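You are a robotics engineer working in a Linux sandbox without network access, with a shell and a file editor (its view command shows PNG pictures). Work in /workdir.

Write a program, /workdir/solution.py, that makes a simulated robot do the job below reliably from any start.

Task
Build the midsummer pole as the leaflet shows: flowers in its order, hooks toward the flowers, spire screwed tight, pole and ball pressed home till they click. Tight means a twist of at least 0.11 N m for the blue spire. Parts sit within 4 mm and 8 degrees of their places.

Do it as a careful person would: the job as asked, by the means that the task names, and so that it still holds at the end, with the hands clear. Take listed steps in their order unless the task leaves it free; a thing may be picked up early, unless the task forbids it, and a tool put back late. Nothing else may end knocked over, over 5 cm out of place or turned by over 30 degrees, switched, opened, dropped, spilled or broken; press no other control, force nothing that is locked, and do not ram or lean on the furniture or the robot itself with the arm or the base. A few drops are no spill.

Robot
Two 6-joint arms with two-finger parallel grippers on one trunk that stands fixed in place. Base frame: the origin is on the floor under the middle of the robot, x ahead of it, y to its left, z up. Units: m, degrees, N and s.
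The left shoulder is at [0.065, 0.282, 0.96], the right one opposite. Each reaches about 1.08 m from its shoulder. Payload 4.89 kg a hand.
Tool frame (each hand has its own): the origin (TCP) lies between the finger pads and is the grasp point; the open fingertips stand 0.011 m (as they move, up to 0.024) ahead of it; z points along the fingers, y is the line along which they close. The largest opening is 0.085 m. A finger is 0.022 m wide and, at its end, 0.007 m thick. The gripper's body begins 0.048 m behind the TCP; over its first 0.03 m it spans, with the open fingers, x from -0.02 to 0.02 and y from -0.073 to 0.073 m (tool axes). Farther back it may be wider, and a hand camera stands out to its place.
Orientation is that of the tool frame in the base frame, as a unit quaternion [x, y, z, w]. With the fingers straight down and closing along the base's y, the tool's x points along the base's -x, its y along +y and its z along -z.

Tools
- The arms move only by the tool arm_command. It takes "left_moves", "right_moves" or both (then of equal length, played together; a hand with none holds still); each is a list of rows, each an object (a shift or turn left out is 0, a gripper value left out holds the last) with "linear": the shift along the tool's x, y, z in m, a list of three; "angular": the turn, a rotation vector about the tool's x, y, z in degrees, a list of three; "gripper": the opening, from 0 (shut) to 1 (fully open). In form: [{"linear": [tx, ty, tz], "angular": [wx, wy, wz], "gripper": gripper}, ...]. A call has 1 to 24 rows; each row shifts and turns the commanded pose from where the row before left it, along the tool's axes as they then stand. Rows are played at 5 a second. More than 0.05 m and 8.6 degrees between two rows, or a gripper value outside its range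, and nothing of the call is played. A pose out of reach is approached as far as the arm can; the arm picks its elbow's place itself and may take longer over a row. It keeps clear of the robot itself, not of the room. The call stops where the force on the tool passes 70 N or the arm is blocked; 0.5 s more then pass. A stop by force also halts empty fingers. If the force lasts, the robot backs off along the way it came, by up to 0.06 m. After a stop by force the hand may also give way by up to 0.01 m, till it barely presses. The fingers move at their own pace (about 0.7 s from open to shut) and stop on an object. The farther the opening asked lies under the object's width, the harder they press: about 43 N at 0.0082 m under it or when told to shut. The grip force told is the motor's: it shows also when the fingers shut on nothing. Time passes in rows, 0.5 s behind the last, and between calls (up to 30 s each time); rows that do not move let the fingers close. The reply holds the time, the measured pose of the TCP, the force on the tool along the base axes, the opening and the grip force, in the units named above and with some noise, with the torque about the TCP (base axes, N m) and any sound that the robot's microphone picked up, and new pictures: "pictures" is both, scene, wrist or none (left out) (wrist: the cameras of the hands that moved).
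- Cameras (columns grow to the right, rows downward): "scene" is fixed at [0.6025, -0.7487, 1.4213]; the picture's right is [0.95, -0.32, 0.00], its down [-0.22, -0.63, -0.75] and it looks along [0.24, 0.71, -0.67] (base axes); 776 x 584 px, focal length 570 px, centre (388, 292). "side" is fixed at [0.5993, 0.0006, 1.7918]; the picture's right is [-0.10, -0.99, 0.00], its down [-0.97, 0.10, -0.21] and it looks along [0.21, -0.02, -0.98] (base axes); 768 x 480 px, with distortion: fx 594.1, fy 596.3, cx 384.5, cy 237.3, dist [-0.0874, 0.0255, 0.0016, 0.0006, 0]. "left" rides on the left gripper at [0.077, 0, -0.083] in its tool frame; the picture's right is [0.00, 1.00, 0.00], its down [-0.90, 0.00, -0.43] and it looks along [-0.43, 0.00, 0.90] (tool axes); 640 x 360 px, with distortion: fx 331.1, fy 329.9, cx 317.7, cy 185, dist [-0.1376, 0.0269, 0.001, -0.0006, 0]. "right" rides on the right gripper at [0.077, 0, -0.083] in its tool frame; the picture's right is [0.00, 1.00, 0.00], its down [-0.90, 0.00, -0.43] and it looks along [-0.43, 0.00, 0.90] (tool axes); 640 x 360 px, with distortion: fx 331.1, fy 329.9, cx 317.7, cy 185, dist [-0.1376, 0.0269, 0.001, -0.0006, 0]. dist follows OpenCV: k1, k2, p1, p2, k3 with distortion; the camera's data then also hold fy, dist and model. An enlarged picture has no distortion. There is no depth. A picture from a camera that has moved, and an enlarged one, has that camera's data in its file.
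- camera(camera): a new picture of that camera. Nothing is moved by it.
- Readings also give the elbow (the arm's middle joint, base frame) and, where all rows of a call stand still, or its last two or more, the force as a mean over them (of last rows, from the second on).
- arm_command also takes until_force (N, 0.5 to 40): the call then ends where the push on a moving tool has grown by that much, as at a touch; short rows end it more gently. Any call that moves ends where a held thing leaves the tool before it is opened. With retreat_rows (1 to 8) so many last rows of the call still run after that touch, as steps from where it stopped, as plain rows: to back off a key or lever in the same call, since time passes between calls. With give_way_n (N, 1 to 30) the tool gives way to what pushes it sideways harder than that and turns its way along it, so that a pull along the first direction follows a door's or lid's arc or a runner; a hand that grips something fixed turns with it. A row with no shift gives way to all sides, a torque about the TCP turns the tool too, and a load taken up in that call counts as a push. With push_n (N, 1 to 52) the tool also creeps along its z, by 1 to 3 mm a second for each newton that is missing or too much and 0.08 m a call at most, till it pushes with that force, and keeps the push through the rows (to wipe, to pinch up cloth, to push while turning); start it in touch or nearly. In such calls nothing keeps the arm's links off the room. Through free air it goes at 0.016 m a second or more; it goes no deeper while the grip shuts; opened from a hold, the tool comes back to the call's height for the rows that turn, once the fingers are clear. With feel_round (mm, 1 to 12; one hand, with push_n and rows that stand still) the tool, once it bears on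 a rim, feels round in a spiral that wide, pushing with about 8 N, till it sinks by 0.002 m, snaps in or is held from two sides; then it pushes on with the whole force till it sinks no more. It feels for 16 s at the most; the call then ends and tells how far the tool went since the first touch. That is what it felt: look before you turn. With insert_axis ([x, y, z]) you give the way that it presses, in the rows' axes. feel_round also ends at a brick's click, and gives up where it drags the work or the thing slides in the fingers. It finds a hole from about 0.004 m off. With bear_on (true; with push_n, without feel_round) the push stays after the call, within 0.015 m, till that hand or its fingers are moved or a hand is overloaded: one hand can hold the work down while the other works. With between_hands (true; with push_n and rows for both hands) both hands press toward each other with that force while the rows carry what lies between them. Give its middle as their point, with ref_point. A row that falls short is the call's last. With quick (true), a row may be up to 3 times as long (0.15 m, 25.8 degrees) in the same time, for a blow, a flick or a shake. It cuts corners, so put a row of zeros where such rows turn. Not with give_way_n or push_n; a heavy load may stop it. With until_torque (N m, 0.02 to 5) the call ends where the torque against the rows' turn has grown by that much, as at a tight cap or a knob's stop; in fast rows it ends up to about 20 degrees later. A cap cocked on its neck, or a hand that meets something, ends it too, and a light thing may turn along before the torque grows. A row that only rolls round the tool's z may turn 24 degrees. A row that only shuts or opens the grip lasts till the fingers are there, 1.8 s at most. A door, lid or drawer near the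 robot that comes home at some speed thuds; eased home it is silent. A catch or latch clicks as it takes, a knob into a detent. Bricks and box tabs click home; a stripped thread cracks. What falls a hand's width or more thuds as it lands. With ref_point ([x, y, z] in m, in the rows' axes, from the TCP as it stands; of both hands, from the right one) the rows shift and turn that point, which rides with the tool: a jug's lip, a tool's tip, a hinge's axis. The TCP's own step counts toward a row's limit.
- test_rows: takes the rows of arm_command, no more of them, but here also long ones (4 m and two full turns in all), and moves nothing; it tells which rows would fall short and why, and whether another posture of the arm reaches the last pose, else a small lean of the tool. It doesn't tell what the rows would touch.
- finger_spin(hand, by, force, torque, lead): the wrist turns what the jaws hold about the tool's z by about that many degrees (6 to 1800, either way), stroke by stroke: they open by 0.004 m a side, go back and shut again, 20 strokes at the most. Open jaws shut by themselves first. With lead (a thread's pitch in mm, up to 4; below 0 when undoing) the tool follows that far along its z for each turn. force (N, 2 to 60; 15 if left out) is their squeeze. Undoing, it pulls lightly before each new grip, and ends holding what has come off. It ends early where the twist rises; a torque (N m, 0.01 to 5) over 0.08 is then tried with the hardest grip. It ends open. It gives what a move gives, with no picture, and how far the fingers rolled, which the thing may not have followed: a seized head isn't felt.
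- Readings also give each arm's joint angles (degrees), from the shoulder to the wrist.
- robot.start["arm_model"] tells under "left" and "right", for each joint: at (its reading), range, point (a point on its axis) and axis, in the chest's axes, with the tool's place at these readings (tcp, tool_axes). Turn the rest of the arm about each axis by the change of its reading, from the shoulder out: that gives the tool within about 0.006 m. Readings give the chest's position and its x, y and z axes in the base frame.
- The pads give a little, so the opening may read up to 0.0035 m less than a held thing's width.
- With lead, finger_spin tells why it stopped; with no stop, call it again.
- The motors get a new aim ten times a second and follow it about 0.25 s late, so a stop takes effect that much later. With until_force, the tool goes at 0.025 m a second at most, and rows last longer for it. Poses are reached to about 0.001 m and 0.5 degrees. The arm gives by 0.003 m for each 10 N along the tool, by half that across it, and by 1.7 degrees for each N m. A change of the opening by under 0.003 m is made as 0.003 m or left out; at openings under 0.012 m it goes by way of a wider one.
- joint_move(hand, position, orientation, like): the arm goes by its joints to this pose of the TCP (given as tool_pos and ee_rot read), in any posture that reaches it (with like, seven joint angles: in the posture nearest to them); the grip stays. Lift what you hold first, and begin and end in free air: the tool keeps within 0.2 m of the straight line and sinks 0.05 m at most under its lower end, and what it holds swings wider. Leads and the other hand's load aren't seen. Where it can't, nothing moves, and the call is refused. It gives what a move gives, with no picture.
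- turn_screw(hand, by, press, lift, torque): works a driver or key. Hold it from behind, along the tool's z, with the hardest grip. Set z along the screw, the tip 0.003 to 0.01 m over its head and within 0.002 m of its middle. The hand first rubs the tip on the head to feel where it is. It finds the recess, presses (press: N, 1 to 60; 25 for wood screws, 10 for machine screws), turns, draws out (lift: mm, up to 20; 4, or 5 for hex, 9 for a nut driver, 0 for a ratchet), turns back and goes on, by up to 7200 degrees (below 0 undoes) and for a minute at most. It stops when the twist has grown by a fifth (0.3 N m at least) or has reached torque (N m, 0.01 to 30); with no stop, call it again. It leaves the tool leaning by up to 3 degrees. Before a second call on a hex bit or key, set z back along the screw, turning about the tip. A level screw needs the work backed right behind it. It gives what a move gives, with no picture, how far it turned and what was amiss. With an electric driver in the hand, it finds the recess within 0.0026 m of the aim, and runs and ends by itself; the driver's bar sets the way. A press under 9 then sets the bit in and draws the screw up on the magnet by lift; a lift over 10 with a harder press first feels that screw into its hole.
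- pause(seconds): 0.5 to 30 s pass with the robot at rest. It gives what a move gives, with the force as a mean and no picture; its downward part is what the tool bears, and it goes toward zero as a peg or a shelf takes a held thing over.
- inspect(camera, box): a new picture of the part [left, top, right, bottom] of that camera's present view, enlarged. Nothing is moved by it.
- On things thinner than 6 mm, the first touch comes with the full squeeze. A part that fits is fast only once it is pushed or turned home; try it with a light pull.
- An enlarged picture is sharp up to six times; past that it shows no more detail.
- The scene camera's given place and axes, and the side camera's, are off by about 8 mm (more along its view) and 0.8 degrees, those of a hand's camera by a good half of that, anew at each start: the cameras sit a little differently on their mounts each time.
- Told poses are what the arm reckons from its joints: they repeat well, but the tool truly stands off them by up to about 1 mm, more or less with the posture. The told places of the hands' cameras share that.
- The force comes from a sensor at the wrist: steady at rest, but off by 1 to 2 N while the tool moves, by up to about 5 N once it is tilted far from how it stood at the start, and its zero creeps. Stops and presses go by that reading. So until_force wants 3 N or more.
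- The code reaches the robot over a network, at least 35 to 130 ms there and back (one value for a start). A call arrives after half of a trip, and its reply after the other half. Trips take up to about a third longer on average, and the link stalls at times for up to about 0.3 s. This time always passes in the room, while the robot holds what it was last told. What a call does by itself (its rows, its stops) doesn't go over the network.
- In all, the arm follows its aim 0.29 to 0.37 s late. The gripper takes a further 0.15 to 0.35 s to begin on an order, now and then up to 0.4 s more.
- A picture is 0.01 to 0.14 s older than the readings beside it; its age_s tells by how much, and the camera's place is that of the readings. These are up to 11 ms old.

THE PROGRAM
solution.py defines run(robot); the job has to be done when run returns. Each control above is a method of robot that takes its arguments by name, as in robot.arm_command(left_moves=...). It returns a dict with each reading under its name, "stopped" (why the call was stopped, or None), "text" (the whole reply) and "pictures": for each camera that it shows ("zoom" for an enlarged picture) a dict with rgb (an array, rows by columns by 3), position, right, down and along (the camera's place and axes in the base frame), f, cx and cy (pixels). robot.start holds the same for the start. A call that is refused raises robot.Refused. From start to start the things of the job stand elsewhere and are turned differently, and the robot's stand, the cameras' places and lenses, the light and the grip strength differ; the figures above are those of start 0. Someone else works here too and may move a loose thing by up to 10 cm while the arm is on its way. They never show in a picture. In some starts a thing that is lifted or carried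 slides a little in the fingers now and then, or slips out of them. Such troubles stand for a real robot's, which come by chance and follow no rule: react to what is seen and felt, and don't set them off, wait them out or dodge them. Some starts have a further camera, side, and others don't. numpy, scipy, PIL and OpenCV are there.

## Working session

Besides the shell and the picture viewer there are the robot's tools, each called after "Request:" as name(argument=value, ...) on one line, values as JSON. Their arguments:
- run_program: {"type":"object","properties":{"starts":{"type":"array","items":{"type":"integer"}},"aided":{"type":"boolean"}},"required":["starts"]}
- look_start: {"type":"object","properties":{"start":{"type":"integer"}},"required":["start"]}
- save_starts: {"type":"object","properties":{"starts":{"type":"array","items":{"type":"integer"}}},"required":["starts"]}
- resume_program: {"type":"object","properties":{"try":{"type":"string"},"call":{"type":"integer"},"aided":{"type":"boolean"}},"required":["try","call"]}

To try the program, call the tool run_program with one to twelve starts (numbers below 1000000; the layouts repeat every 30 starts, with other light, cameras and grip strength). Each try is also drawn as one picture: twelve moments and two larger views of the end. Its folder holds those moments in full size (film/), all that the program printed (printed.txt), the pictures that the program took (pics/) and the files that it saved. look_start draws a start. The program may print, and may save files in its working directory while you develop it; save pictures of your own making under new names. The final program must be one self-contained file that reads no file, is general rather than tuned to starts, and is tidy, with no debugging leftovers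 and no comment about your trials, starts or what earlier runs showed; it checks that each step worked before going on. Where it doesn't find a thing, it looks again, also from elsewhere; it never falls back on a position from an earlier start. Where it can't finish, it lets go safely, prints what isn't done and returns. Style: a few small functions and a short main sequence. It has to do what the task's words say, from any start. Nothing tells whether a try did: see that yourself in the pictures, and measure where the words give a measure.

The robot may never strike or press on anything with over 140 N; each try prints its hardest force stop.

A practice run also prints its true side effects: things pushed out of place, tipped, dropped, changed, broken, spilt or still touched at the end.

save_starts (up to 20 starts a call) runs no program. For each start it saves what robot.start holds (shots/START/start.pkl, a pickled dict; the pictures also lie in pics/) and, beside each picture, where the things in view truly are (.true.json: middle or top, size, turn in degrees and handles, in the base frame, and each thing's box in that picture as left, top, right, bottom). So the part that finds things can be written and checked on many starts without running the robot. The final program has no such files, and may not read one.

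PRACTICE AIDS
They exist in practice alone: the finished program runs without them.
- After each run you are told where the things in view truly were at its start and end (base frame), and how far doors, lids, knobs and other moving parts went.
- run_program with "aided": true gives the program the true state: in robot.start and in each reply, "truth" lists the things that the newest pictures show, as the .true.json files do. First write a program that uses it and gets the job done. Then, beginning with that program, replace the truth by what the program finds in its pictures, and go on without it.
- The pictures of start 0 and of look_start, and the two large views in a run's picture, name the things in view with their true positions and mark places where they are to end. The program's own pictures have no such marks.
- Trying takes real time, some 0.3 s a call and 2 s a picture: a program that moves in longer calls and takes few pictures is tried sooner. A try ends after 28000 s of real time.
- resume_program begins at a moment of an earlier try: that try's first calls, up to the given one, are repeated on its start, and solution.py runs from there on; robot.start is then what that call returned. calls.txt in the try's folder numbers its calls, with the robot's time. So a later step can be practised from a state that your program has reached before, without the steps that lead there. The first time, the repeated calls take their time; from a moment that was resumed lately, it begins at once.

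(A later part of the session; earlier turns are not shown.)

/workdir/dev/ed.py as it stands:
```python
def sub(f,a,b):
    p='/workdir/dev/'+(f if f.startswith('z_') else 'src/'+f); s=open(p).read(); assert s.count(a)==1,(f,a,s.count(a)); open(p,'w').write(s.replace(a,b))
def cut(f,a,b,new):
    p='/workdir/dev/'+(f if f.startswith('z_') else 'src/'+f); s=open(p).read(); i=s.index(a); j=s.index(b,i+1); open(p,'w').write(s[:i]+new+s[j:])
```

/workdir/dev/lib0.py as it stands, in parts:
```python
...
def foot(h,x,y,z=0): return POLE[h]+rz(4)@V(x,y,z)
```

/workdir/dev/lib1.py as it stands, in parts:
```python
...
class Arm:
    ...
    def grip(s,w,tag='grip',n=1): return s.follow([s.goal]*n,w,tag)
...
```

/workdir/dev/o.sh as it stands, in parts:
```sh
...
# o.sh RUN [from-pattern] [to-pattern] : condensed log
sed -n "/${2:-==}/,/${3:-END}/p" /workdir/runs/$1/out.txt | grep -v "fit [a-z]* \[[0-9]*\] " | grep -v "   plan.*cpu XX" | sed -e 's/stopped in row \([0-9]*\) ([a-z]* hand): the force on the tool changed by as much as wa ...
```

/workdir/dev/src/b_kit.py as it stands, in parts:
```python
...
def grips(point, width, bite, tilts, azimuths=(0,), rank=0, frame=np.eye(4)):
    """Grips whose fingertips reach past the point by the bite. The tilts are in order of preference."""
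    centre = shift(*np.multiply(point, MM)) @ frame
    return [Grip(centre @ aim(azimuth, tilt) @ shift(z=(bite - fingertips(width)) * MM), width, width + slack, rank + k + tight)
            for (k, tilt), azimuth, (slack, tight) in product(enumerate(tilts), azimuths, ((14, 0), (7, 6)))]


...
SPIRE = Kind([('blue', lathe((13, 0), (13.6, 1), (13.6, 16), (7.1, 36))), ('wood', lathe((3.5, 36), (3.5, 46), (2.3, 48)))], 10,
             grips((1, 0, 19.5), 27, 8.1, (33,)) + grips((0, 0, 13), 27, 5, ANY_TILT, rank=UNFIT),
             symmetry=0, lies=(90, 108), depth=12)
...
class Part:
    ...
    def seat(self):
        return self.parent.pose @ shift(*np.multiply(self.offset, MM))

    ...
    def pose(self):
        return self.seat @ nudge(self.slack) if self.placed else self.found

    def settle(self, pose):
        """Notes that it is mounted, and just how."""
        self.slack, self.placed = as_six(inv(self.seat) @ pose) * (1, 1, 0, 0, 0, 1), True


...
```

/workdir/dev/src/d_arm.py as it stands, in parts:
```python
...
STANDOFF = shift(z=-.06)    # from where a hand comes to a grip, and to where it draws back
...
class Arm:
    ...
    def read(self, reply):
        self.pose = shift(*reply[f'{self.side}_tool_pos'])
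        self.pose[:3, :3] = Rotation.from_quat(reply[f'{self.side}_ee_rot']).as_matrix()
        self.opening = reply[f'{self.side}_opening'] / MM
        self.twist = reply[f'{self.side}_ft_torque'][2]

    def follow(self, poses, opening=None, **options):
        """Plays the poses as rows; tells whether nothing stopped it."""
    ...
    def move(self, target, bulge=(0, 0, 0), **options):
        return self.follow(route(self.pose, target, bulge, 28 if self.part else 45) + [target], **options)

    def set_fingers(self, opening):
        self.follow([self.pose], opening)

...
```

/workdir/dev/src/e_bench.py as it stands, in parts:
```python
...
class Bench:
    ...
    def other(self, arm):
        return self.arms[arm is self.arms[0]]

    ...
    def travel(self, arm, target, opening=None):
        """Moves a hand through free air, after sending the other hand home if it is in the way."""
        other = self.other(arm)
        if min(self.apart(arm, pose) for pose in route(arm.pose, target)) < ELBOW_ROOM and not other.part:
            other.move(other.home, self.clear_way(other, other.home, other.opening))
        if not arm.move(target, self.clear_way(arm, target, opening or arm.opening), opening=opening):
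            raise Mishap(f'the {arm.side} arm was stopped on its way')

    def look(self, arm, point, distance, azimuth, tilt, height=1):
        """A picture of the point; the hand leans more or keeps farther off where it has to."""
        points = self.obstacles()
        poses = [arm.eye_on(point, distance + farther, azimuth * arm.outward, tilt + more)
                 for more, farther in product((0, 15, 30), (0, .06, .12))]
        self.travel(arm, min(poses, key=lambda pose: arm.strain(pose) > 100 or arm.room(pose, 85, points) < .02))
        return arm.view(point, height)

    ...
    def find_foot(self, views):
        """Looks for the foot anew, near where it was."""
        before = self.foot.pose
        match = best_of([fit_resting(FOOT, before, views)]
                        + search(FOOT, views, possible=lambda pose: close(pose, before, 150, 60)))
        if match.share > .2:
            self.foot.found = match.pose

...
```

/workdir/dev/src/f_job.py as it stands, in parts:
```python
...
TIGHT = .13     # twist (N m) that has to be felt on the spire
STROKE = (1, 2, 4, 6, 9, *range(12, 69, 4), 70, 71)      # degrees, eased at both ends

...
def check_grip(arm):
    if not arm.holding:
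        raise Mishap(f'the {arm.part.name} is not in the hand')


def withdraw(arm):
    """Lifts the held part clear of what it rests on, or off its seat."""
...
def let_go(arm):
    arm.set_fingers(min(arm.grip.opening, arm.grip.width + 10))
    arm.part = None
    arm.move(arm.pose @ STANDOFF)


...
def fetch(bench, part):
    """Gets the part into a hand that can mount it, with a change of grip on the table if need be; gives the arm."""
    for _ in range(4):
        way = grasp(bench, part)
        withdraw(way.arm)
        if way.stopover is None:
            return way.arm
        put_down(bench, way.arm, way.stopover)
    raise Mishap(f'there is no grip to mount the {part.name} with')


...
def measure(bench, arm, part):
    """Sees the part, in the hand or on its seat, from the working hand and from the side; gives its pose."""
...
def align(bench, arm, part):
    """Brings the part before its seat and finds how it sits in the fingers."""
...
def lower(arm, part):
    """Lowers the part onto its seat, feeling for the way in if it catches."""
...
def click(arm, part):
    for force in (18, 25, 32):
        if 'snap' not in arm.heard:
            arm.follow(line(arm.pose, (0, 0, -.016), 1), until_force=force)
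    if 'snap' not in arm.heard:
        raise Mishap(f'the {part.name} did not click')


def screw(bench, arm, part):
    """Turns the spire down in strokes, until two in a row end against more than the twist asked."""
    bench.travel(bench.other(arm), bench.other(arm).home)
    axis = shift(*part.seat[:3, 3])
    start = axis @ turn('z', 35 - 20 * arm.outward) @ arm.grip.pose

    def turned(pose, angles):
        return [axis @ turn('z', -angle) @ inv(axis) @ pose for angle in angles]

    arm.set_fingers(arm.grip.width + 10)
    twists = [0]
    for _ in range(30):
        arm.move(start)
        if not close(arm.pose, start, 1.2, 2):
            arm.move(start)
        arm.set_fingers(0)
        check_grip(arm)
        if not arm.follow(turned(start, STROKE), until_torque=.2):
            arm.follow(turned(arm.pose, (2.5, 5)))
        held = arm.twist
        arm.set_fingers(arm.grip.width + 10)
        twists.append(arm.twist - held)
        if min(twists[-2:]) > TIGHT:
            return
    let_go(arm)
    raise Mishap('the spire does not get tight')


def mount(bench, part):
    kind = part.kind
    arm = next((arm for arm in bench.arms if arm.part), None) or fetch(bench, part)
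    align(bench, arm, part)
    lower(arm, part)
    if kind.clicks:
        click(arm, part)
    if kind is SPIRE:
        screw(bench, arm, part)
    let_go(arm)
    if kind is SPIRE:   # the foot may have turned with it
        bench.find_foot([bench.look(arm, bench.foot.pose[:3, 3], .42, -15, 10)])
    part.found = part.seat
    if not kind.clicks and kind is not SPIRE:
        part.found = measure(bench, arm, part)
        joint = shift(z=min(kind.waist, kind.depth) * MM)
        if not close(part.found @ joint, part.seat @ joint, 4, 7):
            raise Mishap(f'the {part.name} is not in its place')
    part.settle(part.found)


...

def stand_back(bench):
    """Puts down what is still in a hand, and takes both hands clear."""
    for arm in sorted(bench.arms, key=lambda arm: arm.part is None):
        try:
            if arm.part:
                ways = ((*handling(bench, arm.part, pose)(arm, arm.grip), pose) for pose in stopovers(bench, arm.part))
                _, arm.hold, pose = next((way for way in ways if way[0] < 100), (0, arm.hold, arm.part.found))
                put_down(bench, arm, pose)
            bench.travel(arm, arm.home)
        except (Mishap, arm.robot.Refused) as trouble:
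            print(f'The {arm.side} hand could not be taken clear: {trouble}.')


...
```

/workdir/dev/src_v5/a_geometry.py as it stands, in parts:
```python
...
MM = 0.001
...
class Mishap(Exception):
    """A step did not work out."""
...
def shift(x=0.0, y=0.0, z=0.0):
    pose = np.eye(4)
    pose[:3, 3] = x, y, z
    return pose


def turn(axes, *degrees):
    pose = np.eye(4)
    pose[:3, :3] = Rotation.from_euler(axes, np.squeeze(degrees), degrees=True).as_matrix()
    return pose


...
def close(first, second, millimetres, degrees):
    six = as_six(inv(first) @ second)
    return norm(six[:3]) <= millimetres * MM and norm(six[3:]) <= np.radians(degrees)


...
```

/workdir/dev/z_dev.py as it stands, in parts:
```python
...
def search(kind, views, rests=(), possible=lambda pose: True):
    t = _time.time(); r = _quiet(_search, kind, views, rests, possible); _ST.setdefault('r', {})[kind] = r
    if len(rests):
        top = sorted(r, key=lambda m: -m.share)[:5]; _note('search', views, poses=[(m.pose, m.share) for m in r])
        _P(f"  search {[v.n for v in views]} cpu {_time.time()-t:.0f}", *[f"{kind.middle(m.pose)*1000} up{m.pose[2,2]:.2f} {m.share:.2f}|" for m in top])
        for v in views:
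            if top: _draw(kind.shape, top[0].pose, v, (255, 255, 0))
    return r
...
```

View /workdir/runs/029_start37/film.png

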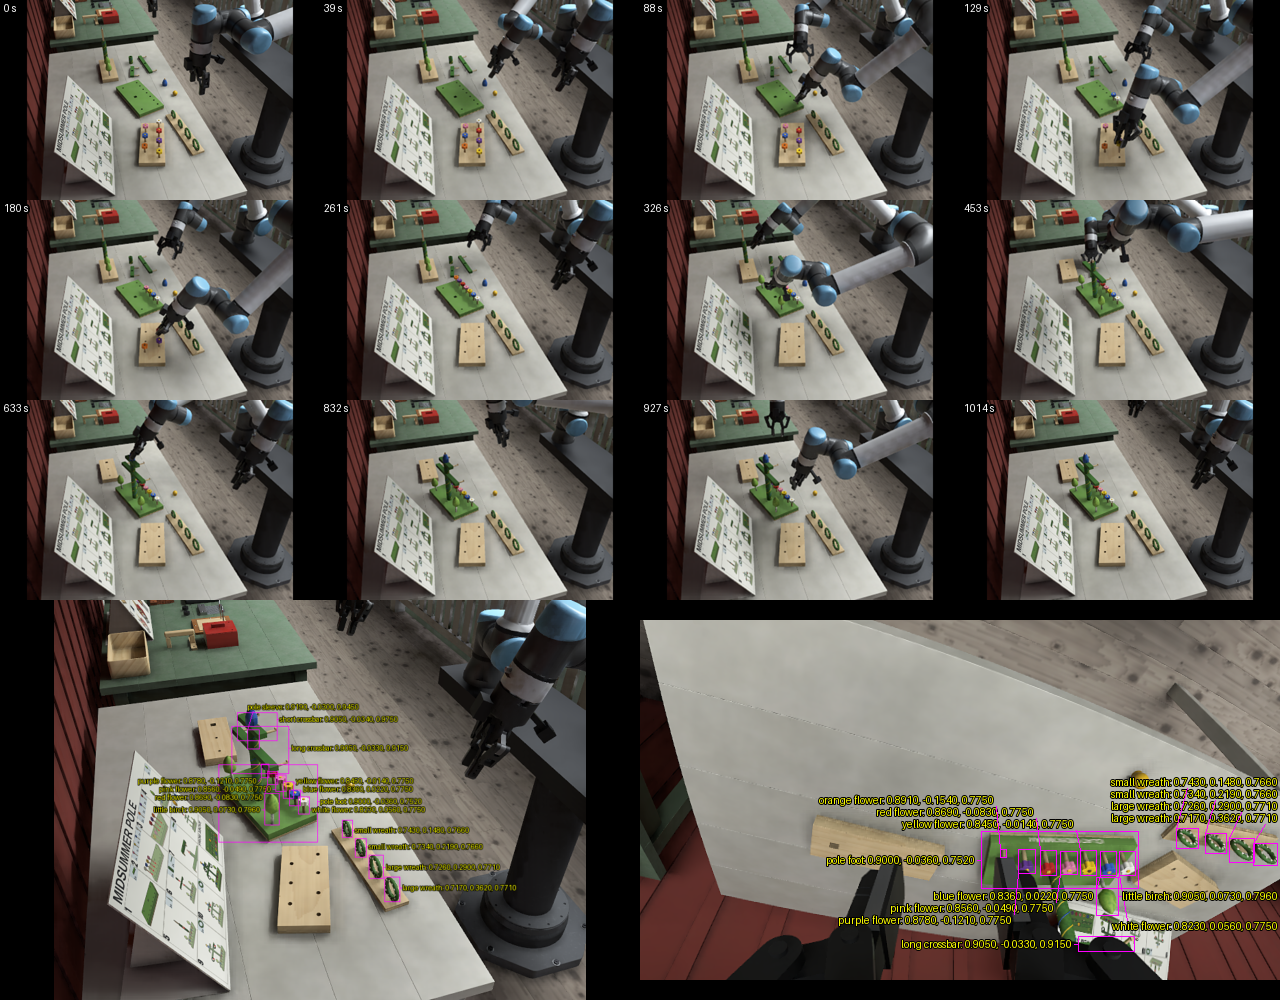

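```bash
cd /workdir; cat > dev/strokes.py <<'E'
import sys,re,numpy as np
np.set_printoptions(precision=1,suppress=True,linewidth=200)
def V(k,l): return np.array([float(x) for x in re.search(k+r'=\[(.*?)\]',l)[1].replace(',',' ').split()])
for run in sys.argv[1:]:
    L=[l for l in open(f'/workdir/runs/{run}/out.txt') if ' t=' in l and ' p=[' in l]; print(run)
    for i,l in enumerate(L):
        if ' screw<' in l and 'n=22' in l and 'o=3' not in l and 'o=2' in L[i-1] and 'set_f' in L[i-1]:
            j=i+1+('stopped' in l); f=V('F',L[i-2]); g=V('F',L[j])
            print(' start',V('p',L[i-2]),'shut dp',V('p',L[i-1])-V('p',L[i-2]),'dF',V('F',L[i-1])-f,'| end',V('p',l),'dF',V('F',L[j-1])-g,'tw %.2f'%(V('T',L[j-1])-V('T',L[j]))[2],re.search(r'o=(\S+)',l)[1],'S'*('stopped' in l))
E
python dev/strokes.py 029_start37; python dev/strokes.py 029_start31 | head -18;  python dev/strokes.py 029_start47 | head -18
```

```text
029_start37
 start [ 882.5  -44.8 1012.7] shut dp [ 0.4 -0.3  0.2] dF [ 1.2 -1.1  0.6] | end [ 879.3  -37.2 1013.7] dF [ 3.1 -3.5  0.9] tw 0.05 27.5 
 start [ 882.3  -44.8 1013.2] shut dp [ 0.3 -0.2  0.5] dF [ 1.5 -1.2  1.8] | end [ 879.1  -36.2 1013.5] dF [ 2.4 -0.8  2.7] tw 0.03 28.2 
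 start [ 881.7  -44.8 1013.7] shut dp [ 0.3 -0.2  0.1] dF [ 1.3 -1.1  0.1] | end [ 879.2  -36.2 1013.7] dF [0.1 0.2 0.2] tw -0.02 27.5 
 start [ 882.1  -45.1 1012.5] shut dp [ 0.   0.  -0.4] dF [-0.2 -1.1  0.1] | end [ 880.2  -37.1 1012.3] dF [ 0.7 -0.9 -3.4] tw 0.03 27.5 
 start [ 882.   -45.  1013.1] shut dp [ 1.2 -1.5  0.7] dF [ 2.6 -2.1  1.1] | end [ 879.1  -36.3 1013.5] dF [ 3.6 -4.   1.3] tw 0.03 27.5 
 start [ 881.6  -44.4 1013.9] shut dp [ 1.3 -1.   0.5] dF [ 3.2 -1.9  1.5] | end [ 879.1  -35.7 1014.3] dF [2.5 0.1 2.8] tw 0.00 27.2 
 start [ 882.3  -44.3 1013.4] shut dp [ 0.9 -0.7  0.7] dF [ 2.4 -1.2  0.2] | end [ 879.3  -35.5 1013.7] dF [2.5 1.8 1.3] tw -0.03 27.5 
 start [ 881.7  -44.2 1013.4] shut dp [ 1.2 -1.   0.4] dF [ 2.8 -1.2  1.1] | end [ 878.8  -35.2 1013.7] dF [3.  1.2 2.3] tw 0.04 27.5 
 start [ 881.9  -44.8 1013. ] shut dp [ 0.8 -0.9  0.3] dF [ 2.9 -0.6  1.1] | end [ 878.6  -34.3 1013.8] dF [2.4 2.4 1.4] tw 0.05 27.5 
 start [ 882.6  -44.1 1013.6] shut dp [ 0.8 -0.9  0.8] dF [ 3.3 -1.6  0.5] | end [ 878.4  -33.9 1014.4] dF [1.9 4.4 2.2] tw 0.07 27.5 
 start [ 881.8  -43.9 1013. ] shut dp [ 1.2 -1.5  0.7] dF [ 3.  -1.8  0.7] | end [ 877.7  -34.1 1014.3] dF [1.3 3.9 1.4] tw 0.08 28.2 
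 start [ 881.8  -45.4 1013.6] shut dp [ 1.2 -1.3  1.1] dF [ 3.2 -2.8  1.9] | end [ 877.8  -32.  1015.1] dF [1.9 5.4 4. ] tw 0.13 27.2 
 start [ 881.9  -45.2 1014.2] shut dp [ 1.6 -1.1  2.5] dF [ 3.1 -2.2  4.7] | end [ 877.8  -35.5 1016.5] dF [1.8 2.8 0.3] tw 0.12 26.2 S
 start [ 881.8  -44.3 1013.8] shut dp [ 1.9 -2.2  2.2] dF [ 4.2 -3.3  2. ] | end [ 876.5  -28.  1021.1] dF [0.  0.1 0. ] tw -0.01 17.9 S
029_start31
 start [ 885.3  -53.2 1012.9] shut dp [-0.3  0.2  0.1] dF [-1.3  0.3 -0.2] | end [ 883.   -47.2 1012.9] dF [ 2.4 -0.6  0.2] tw -0.02 27.6 
 start [ 884.6  -54.1 1013.3] shut dp [ 0.1 -0.1  0.1] dF [ 0.6 -0.3  0.6] | end [ 882.8  -47.  1012.9] dF [-1.6 -2.   0.3] tw 0.00 27.6 
 start [ 885.4  -53.6 1013.5] shut dp [ 0.  -0.1  0.1] dF [ 0.5 -0.4  0.5] | end [ 882.3  -47.1 1013.4] dF [ 2.1 -1.9  0.9] tw 0.02 28.0 
 start [ 885.7  -54.2 1013.2] shut dp [-0.2  0.1  0.2] dF [-1.2  0.2  0.6] | end [ 883.   -47.3 1013. ] dF [-1.5 -1.7 -0.6] tw -0.01 27.6 
 start [ 885.   -53.8 1013.8] shut dp [ 0.1 -0.1  0. ] dF [ 0.4 -0.4  0.2] | end [ 882.8  -47.1 1013.3] dF [ 0.  -0.5  0.4] tw 0.02 27.6 
 start [ 884.7  -53.7 1013.5] shut dp [ 0.1 -0.1  0.1] dF [ 0.6 -0.6  0.1] | end [ 883.1  -47.  1013.1] dF [-0.7 -0.7  0.1] tw -0.01 27.2 
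 start [ 884.7  -54.1 1013.1] shut dp [ 0.  -0.1  0. ] dF [ 0.1 -0.3  0.2] | end [ 882.9  -47.  1013. ] dF [-0.3 -0.1  0. ] tw -0.01 27.2 
 start [ 885.   -53.5 1012.6] shut dp [ 0.2 -0.2  1. ] dF [ 1.  -0.5  0.8] | end [ 882.3  -47.4 1013.2] dF [ 1.9 -0.4  3. ] tw -0.02 27.6 
 start [ 885.3  -53.2 1013.9] shut dp [ 0.  -0.1  0.1] dF [ 0.3 -0.4  1.2] | end [ 882.9  -47.6 1013.6] dF [0.9 0.5 3.6] tw 0.08 27.2 
 start [ 885.1  -53.9 1013.4] shut dp [0.  0.1 0.1] dF [ 0.1 -0.1  0. ] | end [ 882.5  -47.2 1012.9] dF [0.2 0.5 0.1] tw -0.03 28.0 
 start [ 885.2  -53.1 1013. ] shut dp [ 0.1 -0.2  0.2] dF [ 0.3 -0.3  0.3] | end [ 883.1  -47.3 1012.9] dF [ 1.  -1.6  0. ] tw -0.09 27.2 
 start [ 885.6  -53.9 1014. ] shut dp [-0.1  0.   0.1] dF [-0.8  0.5  0. ] | end [ 882.8  -47.4 1013.8] dF [0.4 0.5 3.5] tw 0.01 28.0 
 start [ 885.1  -54.4 1013.6] shut dp [-0.1  0.1  0.1] dF [ 0.  -0.1  0.5] | end [ 882.3  -47.  1013.3] dF [ 1.  -2.   0.3] tw 0.02 27.6 
 start [ 885.6  -53.4 1013. ] shut dp [0. 0. 0.] dF [-0.2 -0.2  0. ] | end [ 882.7  -47.  1013.1] dF [ 2.2 -2.  -0.1] tw 0.04 27.2 
 start [ 884.8  -53.9 1013.3] shut dp [ 0.4 -0.3  0.1] dF [ 2.3 -1.4  0.1] | end [ 882.4  -46.8 1013.2] dF [ 2.  -1.2  0.4] tw 0.03 27.6 
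 start [ 884.8  -53.3 1013.3] shut dp [ 0.4 -0.5  0.3] dF [ 1.5 -1.4  0.5] | end [ 883.1  -50.4 1013.3] dF [ 0.1 -0.6  0.7] tw 0.26 27.6 S
 start [ 884.6  -54.  1014. ] shut dp [ 0.4 -0.3  0. ] dF [ 1.9 -1.2  0.5] | end [ 885.4  -54.1 1014.2] dF [ 0.  -0.1  0.4] tw 0.27 27.6 S
029_start47
 start [ 903.5  -66.2 1013.4] shut dp [-0.4  0.3  0.1] dF [-2.   0.6  0.1] | end [ 901.4  -57.5 1013.6] dF [2.3 1.9 0.7] tw 0.06 27.6 
 start [ 903.4  -65.6 1012.9] shut dp [ 0.9 -0.7  0.6] dF [ 2.3 -1.4  1. ] | end [ 900.4  -57.2 1013.7] dF [3.  0.5 2.3] tw 0.04 27.1 
 start [ 903.8  -65.4 1013.5] shut dp [ 0.7 -0.8  0.5] dF [ 1.6 -1.8  0.1] | end [ 899.9  -57.4 1014. ] dF [3.2 0.9 2.3] tw 0.04 27.1 
 start [ 903.6  -66.  1013.4] shut dp [ 0.7 -0.6  0.1] dF [ 2.2 -1.   0.7] | end [ 900.6  -57.4 1013.5] dF [2.7 1.1 0.2] tw 0.01 27.6 
 start [ 904.5  -66.  1013.3] shut dp [-0.3 -0.5  0.4] dF [ 2.2 -1.2 -0.3] | end [ 900.1  -57.3 1013.6] dF [2.7 1.2 0.8] tw 0.02 27.1 
 start [ 903.5  -66.2 1013.3] shut dp [ 0.5 -0.5  0.1] dF [ 2.5 -1.3  0.7] | end [ 900.5  -57.6 1013.4] dF [2.  1.8 0.2] tw 0.07 27.6 
 start [ 903.1  -65.9 1012.5] shut dp [ 0.7 -0.9  0.1] dF [ 2.2 -2.1 -0.1] | end [ 900.1  -57.8 1012.9] dF [ 0.2  1.1 -2.2] tw 0.03 27.6 
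 start [ 904.   -66.2 1013.2] shut dp [ 0.3 -1.   0.3] dF [ 2.5 -1.2  0.7] | end [ 900.8  -57.3 1013.5] dF [1.3 0.8 0.3] tw -0.04 28.1 
 start [ 904.4  -65.9 1013.4] shut dp [ 0.8 -0.9  0.1] dF [ 2.3 -1.1  0.5] | end [ 899.7  -56.9 1013.9] dF [3.3 0.8 2.1] tw -0.03 27.6 
 start [ 903.7  -65.4 1013.3] shut dp [ 0.9 -1.1  0.4] dF [ 0.9 -1.6  1. ] | end [ 900.   -56.8 1013.7] dF [2.6 1.3 1.8] tw 0.01 28.1 
 start [ 904.4  -66.  1013.3] shut dp [ 0.6 -0.6  0.2] dF [ 1.9 -0.6  1.2] | end [ 900.2  -57.5 1013.8] dF [1.6 1.7 0.4] tw 0.06 27.6 
 start [ 903.6  -65.7 1013.2] shut dp [ 0.7 -1.5  0.8] dF [ 1.7 -1.9  0.4] | end [ 900.2  -56.7 1013.8] dF [2.8 0.2 2.3] tw 0.07 27.6 
 start [ 903.5  -66.9 1013. ] shut dp [0.5 0.1 0.3] dF [ 2.  -1.9 -0.2] | end [ 901.   -57.2 1013.4] dF [1.7 2.5 0.2] tw 0.08 27.1 
 start [ 904.1  -65.7 1013. ] shut dp [ 0.3 -1.3  0.6] dF [ 2.  -0.6  0.4] | end [ 900.8  -57.3 1013.4] dF [ 2.3  0.3 -0.1] tw 0.05 27.1 
 start [ 904.2  -65.5 1013.2] shut dp [ 0.7 -1.1  0.5] dF [ 1.8 -0.8  0.6] | end [ 900.2  -57.  1013.5] dF [2.3 1.4 1.5] tw 0.00 27.6 
 start [ 904.1  -65.7 1013.2] shut dp [ 0.6 -1.1  0.4] dF [ 2.2 -1.7  1. ] | end [ 900.4  -58.3 1013.5] dF [1.8 1.3 0. ] tw 0.23 27.6 S
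 start [ 902.7  -66.2 1013.8] shut dp [ 1.3 -0.9  0. ] dF [ 2.3 -1.6  1.8] | end [ 901.8  -65.1 1013.1] dF [1.2 0.6 0.3] tw 0.22 27.6 S
```

```bash
cd /workdir/dev; cp -r src src_v6; cat > e1.py <<'E'
from ed import *
sub('b_kit.py',"grips((1, 0, 19.5), 27","grips((3, 0, 19.5), 27")
sub('d_arm.py',"""        self.twist = reply[f'{self.side}_ft_torque'][2]
""","""        self.force, self.twist = np.array(reply[f'{self.side}_ft_force']), reply[f'{self.side}_ft_torque'][2]
""")
sub('f_job.py',"""STROKE = (1,""","""GIVE = .4 * MM  # how far a newton bends the arm and the pole
STROKE = (1,""")
cut('f_job.py','def screw(','def mount(','''def stroke(bench, arm, part):
    """Turns the spire by one stroke; gives the twist that it ends against, or None if the grip is poor."""

    def turned(angles):
        axis = shift(*part.seat[:3, 3])
        return [axis @ turn('z', -angle) @ inv(axis) @ arm.pose for angle in angles]

    def give_way(force):    # the spire pulls the shut fingers toward its true axis
        across = arm.pose[:3, 1] * (1, 1, 0)
        bench.foot.found = shift(*GIVE * (force @ across) * across) @ bench.foot.pose

    start = shift(*part.seat[:3, 3]) @ turn('z', 35 - 20 * arm.outward) @ arm.grip.pose
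    arm.move(start)
    if not close(arm.pose, start, 1.2, 2):
        arm.move(start)
    force = arm.force
    arm.set_fingers(0)
    if abs(arm.opening - arm.grip.width) > 2:
        return None
    give_way(arm.force - force)
    stopped = not arm.follow(turned(STROKE), until_torque=.2)
    if stopped:     # a stop backs off a little
        arm.follow(turned((2.5, 5)))
    force, twist = arm.force, arm.twist
    arm.set_fingers(arm.grip.width + 10)
    give_way(force - arm.force)
    return stopped * (twist - arm.twist)


def screw(bench, arm, part):
    """Turns the spire down until two strokes in a row end against more than the twist asked, and lets go."""
    bench.travel(bench.other(arm), bench.other(arm).home)
    arm.set_fingers(arm.grip.width + 10)
    for _ in range(3):
        twists = [0]
        while len(twists) < 25 and min(twists[-2:]) < TIGHT and (twist := stroke(bench, arm, part)) is not None:
            twists.append(twist)
        let_go(arm)
        bench.find_foot([bench.look(arm, bench.foot.pose[:3, 3], .42, -15, 10)])    # it may have turned along
        part.found = part.seat
        if min(twists[-2:]) >= TIGHT:
            return
        bench.travel(arm, part.seat @ arm.hold @ STANDOFF)
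        arm.move(part.seat @ arm.hold, until_force=8)
    let_go(arm)
    part.found = None
    raise Mishap('the spire does not get tight')


''')
cut('f_job.py','def mount(','def stand_back(','''def confirm(bench, arm, part):
    """Checks by eye that a part that is only set in, or hung on, sits in its place."""
    part.found = measure(bench, arm, part)
    joint = shift(z=min(part.kind.waist, part.kind.depth) * MM)
    if not close(part.found @ joint, part.seat @ joint, 4, 7):
        raise Mishap(f'the {part.name} is not in its place')


def mount(bench, part):
    arm = next((arm for arm in bench.arms if arm.part), None) or fetch(bench, part)
    align(bench, arm, part)
    lower(arm, part)
    part.found = part.seat
    if part.kind is SPIRE:
        screw(bench, arm, part)
    elif part.kind.clicks:
        click(arm, part)
        let_go(arm)
    else:
        let_go(arm)
        confirm(bench, arm, part)
    part.settle(part.found)


def install(bench, part):
    """Mounts the part; after a mishap it draws back and tries again."""
    for _ in range(5):
        try:
            return mount(bench, part)
        except Mishap as trouble:
            print(f'Trouble: {trouble}.')
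            for arm in bench.arms:
                if arm.holding:
                    withdraw(arm)
                elif arm.part:
                    let_go(arm)
                    part.found = part.seat      # the first place to look for it
    raise Mishap(f'the {part.name} could not be mounted')


''')
E
python e1.py; cd ..; dev/o.sh 029_start39 '== left birch' '== right birch' | grep -v "stock\|travel<look" | cut -c1-170; dev/o.sh 029_start39 '== short bar' '== spire' | grep -v "stock\|travel<look" | cut -c1-170
```

```text
== left birch after call 142 t=274.1
 plan right c2 w33/47 -15/35 > 25/35 cpu 0.1
 143 t=279.5 l travel<approach n=20 p=[ 580. 359.9 1059.7] F=[-0.2 0.1 -0.6] T=[0.01, -0.07, -0.04] o=36.0
 144 t=282.6 r travel<approach n=12 p=[ 920.9 -316.2 871. ] F=[-1.7 -0.3 -1.4] T=[-0.02, -0.34, 0.07] o=47.2
 rest [145] [-1.2 0.9 -0. ] [ 0. -0. -0.] 0.74 [101]
 plan right c2 w33/47 -15/35 > 25/35 cpu 0.1
 146 t=284.2 r grasp<fetch n=3 p=[ 919.9 -316.3 871.3] F=[-1.8 -0.2 -1.4] T=[-0.01, -0.33, 0.06] o=47.2
 147 t=287.6 r grasp<fetch n=3 p=[ 952.3 -324.8 821.8] F=[-1.6 -0.3 -0.8] T=[0.01, -0.26, 0.07] o=47.2
 148 t=289.8 r set_fingers<grasp n=1 p=[ 952.2 -324.7 821.8] F=[-1.6 -0.4 -1. ] T=[0.0, -0.33, 0.08] o=33.2
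 149 t=291.1 r withdraw<fetch n=4 p=[ 952.6 -324.6 866.6] F=[-1.5 -0.1 -1.4] T=[-0.02, -0.29, 0.05] o=0.0 STOP4: the held thing left the tool
 150 t=296.5 r travel<align n=22 p=[896.4 46.4 861.5] F=[-0.6 0.2 0.1] T=[-0.05, -0.07, -0.02] o=0.0
! mishap: the left birch is not in the hand
 151 t=298.1 r set_fingers<let_go n=1 p=[896.5 46.4 861.5] F=[-0.7 0.4 -0.6] T=[-0.03, -0.12, -0.03] o=43.2
 152 t=299.4 r let_go n=3 p=[865.3 32.1 910.4] F=[-0.6 0.1 -0.8] T=[0.01, -0.13, -0.03] o=43.2
 find left birch
 search [154, 156, 158, 160, 162, 164] cpu 4 [ 970.9 -253.2 814. ] up1.00 0.52| [ 972.3 -252.7 810. ] up0.54 0.41| [ 707.9 -310.4 757.2] up0.25 0.31| [1058.5 23.2 759.7] 
 search [166, 168, 170] cpu 1 [ 970.6 -252.7 814. ] up1.00 0.60| [ 992.7 -255.3 778.5] up0.33 0.11|
 found left birch [ 970.6 -252.7 814. ] axis [-0.0, 0.0, 1.0]
 plan right c3 w33/47 -0/35 > 25/35 cpu 0.1
 171 t=349.3 r travel<approach n=11 p=[ 928.8 -253. 870.1] F=[-1.3 0.4 -0.7] T=[-0.06, -0.22, -0.02] o=47.2
 rest [172] [-1.6 0.1 -0. ] [-0. -0. -0.] 0.75 [104]
 plan right c3 w33/47 -0/35 > 25/35 cpu 0.1
 173 t=350.9 r grasp<fetch n=3 p=[ 927.4 -252.2 871.1] F=[-1. 0.1 -1. ] T=[-0.02, -0.21, 0.01] o=47.2
 174 t=354.2 r grasp<fetch n=4 p=[ 961.7 -253. 822.5] F=[-1.6 -0.2 -0.4] T=[0.01, -0.23, 0.04] o=47.2
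 175 t=356.3 r set_fingers<grasp n=1 p=[ 961.6 -252.8 822.5] F=[-1.4 -0.3 2. ] T=[0.02, -0.26, 0.04] o=33.2
 176 t=357.8 r withdraw<fetch n=4 p=[ 962.4 -252.7 867.2] F=[-1.2 -0.1 -1.7] T=[0.0, -0.27, 0.0] o=33.2
 177 t=362.3 r travel<align n=18 p=[896.6 46.8 862.4] F=[-0.8 -0.1 -0.1] T=[0.0, -0.1, -0.02] o=33.2
 178 t=367.1 l travel<watch n=20 p=[852.1 235.3 893.8] F=[ 0.7 0.8 -0.2] T=[-0.07, 0.05, -0.12] o=36.0
 reg [179, 180] [ 0.7 -0.6 0. ] [-0. 0. 0.] 0.65 [ 74 272] drift [0.4 0.9]
 measure vs seat [ 1. 1.8 39.5] [-0. -0.1 0.1] | vs guess [ 2.1 1. -1. ] [-0.1 -0.1 -0. ] held 0.60 [69 62]
 181 t=369.3 r lower<mount n=3 p=[895.7 44.7 844.1] F=[-0.9 0.5 -0.4] T=[-0.05, -0.12, -0.05] o=33.2
 182 t=373.4 r lower<mount n=17 p=[895.5 45. 822.6] F=[-1. 0.4 3. ] T=[-0.08, -0.1, -0.06] o=33.2
 183 t=374.8 r set_fingers<let_go n=1 p=[895.6 44.8 820.5] F=[-0.8 0.3 0.2] T=[-0.04, -0.06, -0.04] o=42.8
 184 t=376.3 r let_go<mount n=4 p=[865.2 30. 870.2] F=[-0.7 0. -0.7] T=[0.02, -0.14, -0.03] o=42.8
 reg [185, 186] [-0. -0.1 0. ] [-0. -0. -0.] 0.68 [127 233] drift [0.3 0.9]
 measure vs seat [ 0.2 -0.3 -0.2] [ 2.1 -2.3 -0. ] | vs guess [ 0.2 -0.3 -0.2] [ 2.1 -2.3 -0. ] free 0.70 [94 85]
== right birch after call 186 t=376.3
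== short bar after call 268 t=533.7
 plan right c6 w22/36 107/45^ > 85/45^ cpu 0.1
 269 t=539.8 r travel<approach n=24 p=[ 859.3 -350.2 808.3] F=[0.8 0.8 2.5] T=[-0.31, 0.05, 0.08] o=36.4
 270 t=540.7 r travel<approach n=1 p=[ 859.3 -350.2 808.3] F=[0.7 0.7 2.4] T=[-0.31, 0.04, 0.08] o=36.4
 rest [271] [-0.7 1.8 -0. ] [-0. -0. 0.] 0.86 [183]
 plan right c6 w22/36 107/45^ > 85/45^ cpu 0.0
 272 t=542.3 r grasp<fetch n=3 p=[ 858.5 -348.4 807.6] F=[0.8 1. 2. ] T=[-0.29, 0.06, 0.08] o=36.4
 273 t=545.6 r grasp<fetch n=3 p=[ 847. -307.7 765.2] F=[0.5 0.9 2.2] T=[-0.29, 0.02, 0.04] o=36.4
 274 t=547.0 r set_fingers<grasp n=1 p=[ 847.1 -307.9 765.2] F=[0.3 0.8 2.4] T=[-0.27, -0.01, 0.02] o=22.0
 275 t=548.4 r withdraw<fetch n=4 p=[ 847. -307.9 810. ] F=[0.7 0.7 1.4] T=[-0.2, 0.07, 0.06] o=0.0 STOP4: the held thing left the tool
 276 t=553.0 r travel<align n=19 p=[ 838.8 -82.1 1038.5] F=[-0.3 0.8 1.8] T=[-0.25, 0.02, -0.04] o=0.0
! mishap: the short bar is not in the hand
 277 t=554.6 r set_fingers<let_go n=1 p=[ 838.9 -82.2 1038.4] F=[-0.3 0.7 1.8] T=[-0.24, 0.02, -0.05] o=32.0
 278 t=555.9 r let_go n=3 p=[ 836.2 -124.6 1081.4] F=[0.5 1.4 1.3] T=[-0.28, 0.09, 0.01] o=32.0
 find short bar
 search [280, 282, 284, 287, 289, 291] cpu 15 [ 839.4 -286.1 747. ] up1.00 0.78| [ 839.4 -286.1 747. ] up1.00 0.78| [ 839.4 -286.1 747. ] up1.00 0.78| [ 839.4 -286.1 747.
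 search [293, 295, 297] cpu 2 [ 839.4 -285.7 747. ] up1.00 0.77| [ 839.4 -285.7 747. ] up1.00 0.77| [ 839.4 -285.7 747. ] up1.00 0.76| [ 839.4 -285.7 747. ] up1.00 0.76| 
 found short bar [ 839.4 -285.7 747. ] axis [-0.0, -0.0, 1.0]
 plan right c6 w22/36 112/45^ > 85/45^ cpu 0.0
 298 t=613.3 r travel<approach n=14 p=[ 867.5 -353.7 808.2] F=[0.3 0.9 2.5] T=[-0.31, 0.0, 0.05] o=36.0
 rest [299] [-0.5 0.8 -0. ] [-0. -0. 0.] 0.84 [191]
 plan right c6 w22/36 112/45^ > 85/45^ cpu 0.0
 300 t=614.8 r grasp<fetch n=3 p=[ 866.9 -352.4 807.3] F=[0.5 0.7 2.4] T=[-0.28, 0.0, 0.05] o=36.0
 301 t=618.1 r grasp<fetch n=3 p=[ 850.9 -313.5 764.9] F=[0.7 1. 3. ] T=[-0.37, 0.01, 0.09] o=36.0
 302 t=619.5 r set_fingers<grasp n=1 p=[ 851. -313.6 765. ] F=[0.9 1.1 3.1] T=[-0.38, 0.02, 0.11] o=22.0
 303 t=621.0 r withdraw<fetch n=4 p=[ 851.3 -313.6 810.3] F=[0.5 1.1 1.7] T=[-0.29, 0.01, 0.05] o=22.0
 304 t=625.7 r travel<align n=19 p=[ 839.1 -83.1 1039.6] F=[-0.5 0.6 1.5] T=[-0.24, 0.0, -0.07] o=22.0
 305 t=629.0 l travel<watch n=13 p=[ 703. 26.4 1125. ] F=[ 0. 0.1 -1.1] T=[-0.04, -0.1, -0.08] o=36.0
 reg [306, 307] [-0.7 0.7 0. ] [-0. 0. 0.] 0.72 [100 199] drift [0.3 0.3]
 measure vs seat [-34.4 1.6 46.8] [0.2 0.7 0. ] | vs guess [-0.6 0.2 0.4] [0.1 0.8 0.2] held 0.78 [187 141]
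 308 t=632.0 r lower<mount n=4 p=[ 873.7 -84.4 1021.7] F=[-0.9 0.7 1.8] T=[-0.27, -0.04, -0.11] o=22.0
 309 t=636.3 r lower<mount n=18 p=[873.5 -84.4 992.9] F=[-0.2 0.9 5.8] T=[-0.18, 0.09, 0.0] o=22.0
 310 t=638.3 r set_fingers<let_go n=1 p=[873.4 -84.5 992.9] F=[0.1 1.1 2. ] T=[-0.31, 0.07, 0.0] o=32.0
 311 t=639.6 r let_go<mount n=3 p=[ 869.9 -127. 1033. ] F=[0. 1. 1.5] T=[-0.26, 0.05, -0.02] o=32.0
 reg [312, 313] [ 2. -0.5 -0. ] [-0. 0. 0.] 0.60 [ 79 217] drift [0.8 1. ]
 measure vs seat [-2.3 0.8 1.4] [-0. -0.7 0.2] | vs guess [-2.3 0.8 1.4] [-0. -0.7 0.2] free 0.73 [147 182]
== spire after call 313 t=639.6
```

```bash
cd /workdir/dev; cat > e1.py <<'E'
from ed import *
sub('f_job.py',"""                    let_go(arm)
                    part.found = part.seat      # the first place to look for it
""","""                    part.found = part.seat if norm((arm.pose - part.seat)[:2, 3]) < .06 else None
                    let_go(arm)
""")
sub('f_job.py',"""        withdraw(way.arm)
        if way.stopover""","""        withdraw(way.arm)
        check_grip(way.arm)
        if way.stopover""")
E
python e1.py; cd ../runs; grep -H -B1 "held thing left" 0[12]*/out.txt | grep -v '^--' | cut -c1-200 | sed 's/stopped in row/STOP/; s/F=.*o=/o=/' | head -60
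```

```text
013_start0/out.txt-grip t=301.2 p=[ 922.5  -58.6 1012.3] o=0.0375 g=0.0 el=36.6 j7=39.8
013_start0/out.txt:turn9a t=309.4 p=[ 930.4  -51.6 1013.4] o=0.0084 g=2.1 el=48.5 j7=-4.8 STOP 9 (right hand): the held thing left the tool
022_start1/out.txt-  173 t=351.1 l travel<run n=13 p=[ 580.2  360.3 1059.8] o=35.5
022_start1/out.txt:  174 t=354.1 r travel<run n=16 p=[ 634.6 -306.  1052.3] o=0.0 heard: thud STOP 12 (right hand): the held thing left the tool
024_start3/out.txt-  273 t=529.2 r travel<align n=14 p=[ 579.7 -360.1 1060.5] o=37.3
024_start3/out.txt:  274 t=531.5 l travel<align n=17 p=[699.3 120.5 936.5] o=4.3 heard: thud STOP 8 (left hand): the held thing left the tool
025_start14/out.txt-  222 t=401.8 l travel<align n=13 p=[ 580.4  360.3 1060.2] o=35.5
025_start14/out.txt:  223 t=404.6 r travel<align n=17 p=[ 846.2 -185.4 1047. ] o=0.0 heard: thud STOP 10 (right hand): the held thing left the tool
025_start17/out.txt-  223 t=390.3 l travel<align n=14 p=[ 580.2  360.3 1059.8] o=35.9
025_start17/out.txt:  224 t=392.7 r travel<align n=16 p=[ 862.3 -215.1 1033.1] o=0.0 heard: thud STOP 9 (right hand): the held thing left the tool
029_start39/out.txt-  148 t=289.8 r set_fingers<grasp n=1 p=[ 952.2 -324.7  821.8] o=33.2
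029_start39/out.txt:  149 t=291.1 r withdraw<fetch n=4 p=[ 952.6 -324.6  866.6] o=0.0 STOP 4 (right hand): the held thing left the tool
029_start39/out.txt-  274 t=547.0 r set_fingers<grasp n=1 p=[ 847.1 -307.9  765.2] o=22.0
029_start39/out.txt:  275 t=548.4 r withdraw<fetch n=4 p=[ 847.  -307.9  810. ] o=0.0 STOP 4 (right hand): the held thing left the tool
```

```bash
cd /workdir/dev; cat t15.py t18.py t19.py mo.py | head -120; python mo.py 027_start1 3 69 71 73 027_start11:584 027_start11:586 027_start11:588
```

```text
# offline: the parent's registration, coarse against fine
exec(open('/workdir/dev/tv.py').read())
class FR:
    def __init__(s,S): s.start=S
def bench_at(d,n):
    B=Bench(FR(pickle.load(open(d+'/start.pkl','rb')))); f=[f for f in sorted(glob.glob(d+'/state*.pkl')) if int(f[-7:-4])<n][-1]; S=pickle.load(open(f,'rb'))
    for r,x in zip(B.racks,S['racks']): r.found=x
    for p in [B.foot]+B.parts: p.found,p.placed,p.slack=S['parts'][p.name]
    return B
if __name__=='__main__':
  for name in sys.argv[1:]:
    R=Run(name); o=[]; sh=[]
    for q in R.rec:
        if q['what']!='measure' or len(q['views'])<2: continue
        B=bench_at(R.dir,q['views'][0]['n']); part=[p for p in B.parts if p.name==q['part']][0]; par=part.parent
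        B.foot.found=q['parent']@inv(par.pose)@B.foot.pose; V=[R.view(m) for m in q['views'][:2]]
        shape=[(c,apply(inv(par.pose)@p.pose,cl)) for p in [B.foot]+B.parts if p is par or p.parent is par and p.placed for c,cl in p.kind.shape]
        fr=shift(*par.pose[:3,3]); free=(8,8,0,0,0,5*bool(par.kind.symmetry))
        a=fit(shape,par.pose,V,fr,free); b=fit(shape,par.pose,V,fr,free,(3,3,2,1.2,1.2)); sh.append(max(a.share,b.share))
        spot=part.seat[:3,3]; d=norm(apply(a.pose@inv(par.pose),spot)-apply(b.pose@inv(par.pose),spot))*1000
        if d>.6 or max(a.share,b.share)<.47: o.append(f"{q['part']}@{V[0].n} d{d:.1f} coarse {a.share:.2f} fine {b.share:.2f}")
    print(name,'min %.2f med %.2f'%(min(sh),np.median(sh)),'; '.join(o),flush=True)
exec(open('/workdir/dev/t15.py').read().split("if __name__")[0])
import time
for name,ns in (('027_start9',(347,350)),('027_start11',(280,283)),('027_start11',(437,438))):
    R=Run(name); q=[q for q in R.rec if q['what']=='rest' and [v['n'] for v in q['views']]==list(ns)][0]
    V=[R.view(m) for m in q['views']]; before=q['guess']
    t=time.time()
    G=list(guesses(FOOT,FOOT.supplied,V,'green'))
    print(name,'before',before[:2,3].round(3),heading(before[:3,0]).round(),[(g[:2,3].round(3).tolist(),round(heading(g[:3,0]))) for g in G[:8]])
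    print([(m.pose[:2,3].round(3).tolist(),round(heading(m.pose[:3,0])),round(m.share,2)) for m in search(FOOT,V,possible=lambda p: close(p,before,150,60))],time.time()-t)
    for a in (-20,-10,0,10):
        m=fit_resting(FOOT,before@turn('z',a),V); print(a,m.pose[:2,3].round(3),round(heading(m.pose[:3,0])),round(m.share,2))
exec(open('/workdir/dev/t15.py').read().split("if __name__")[0])
R=Run('028_start7'); B=bench_at(R.dir,99); L=B.arms[0]
q=R.at(100)[0]; tool=camera_pose(q['views'][0]['pic'])@inv(L.camera)
pts=np.vstack([apply(p.pose,p.kind.solid) for p in B.parts if p.placed])
for name,P in (('standoff',tool),('grip',tool@shift(z=.06))):
    print(name,P[:3,3],'gap',gap(pts,P,gripper_boxes(36))*1000,'wrist',(cdist(L.posture(P)[2],pts).min(1)*1000).round(),L.posture(P)[2][3:7].round(3).tolist())
import sys,glob,cv2,numpy as np
run,cols,*ns=sys.argv[1:]; cols=int(cols); ims=[]
for n in ns:
    r=run
    if ':' in n: r,n=n.split(':')
    f=glob.glob(f'/workdir/runs/{r}/v{int(n):03d}_*.jpg')[0]; im=cv2.imread(f); cv2.putText(im,f.split('/')[-1][:-4],(4,14),0,.5,(255,255,0),1); ims.append(im)
h=max(i.shape[0] for i in ims); w=max(i.shape[1] for i in ims); o=np.zeros(((len(ims)+cols-1)//cols*h,cols*w,3),np.uint8)
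for k,i in enumerate(ims): o[k//cols*h:k//cols*h+i.shape[0],k%cols*w:k%cols*w+i.shape[1]]=i
cv2.imwrite('/workdir/dev/m1.png',o)
```

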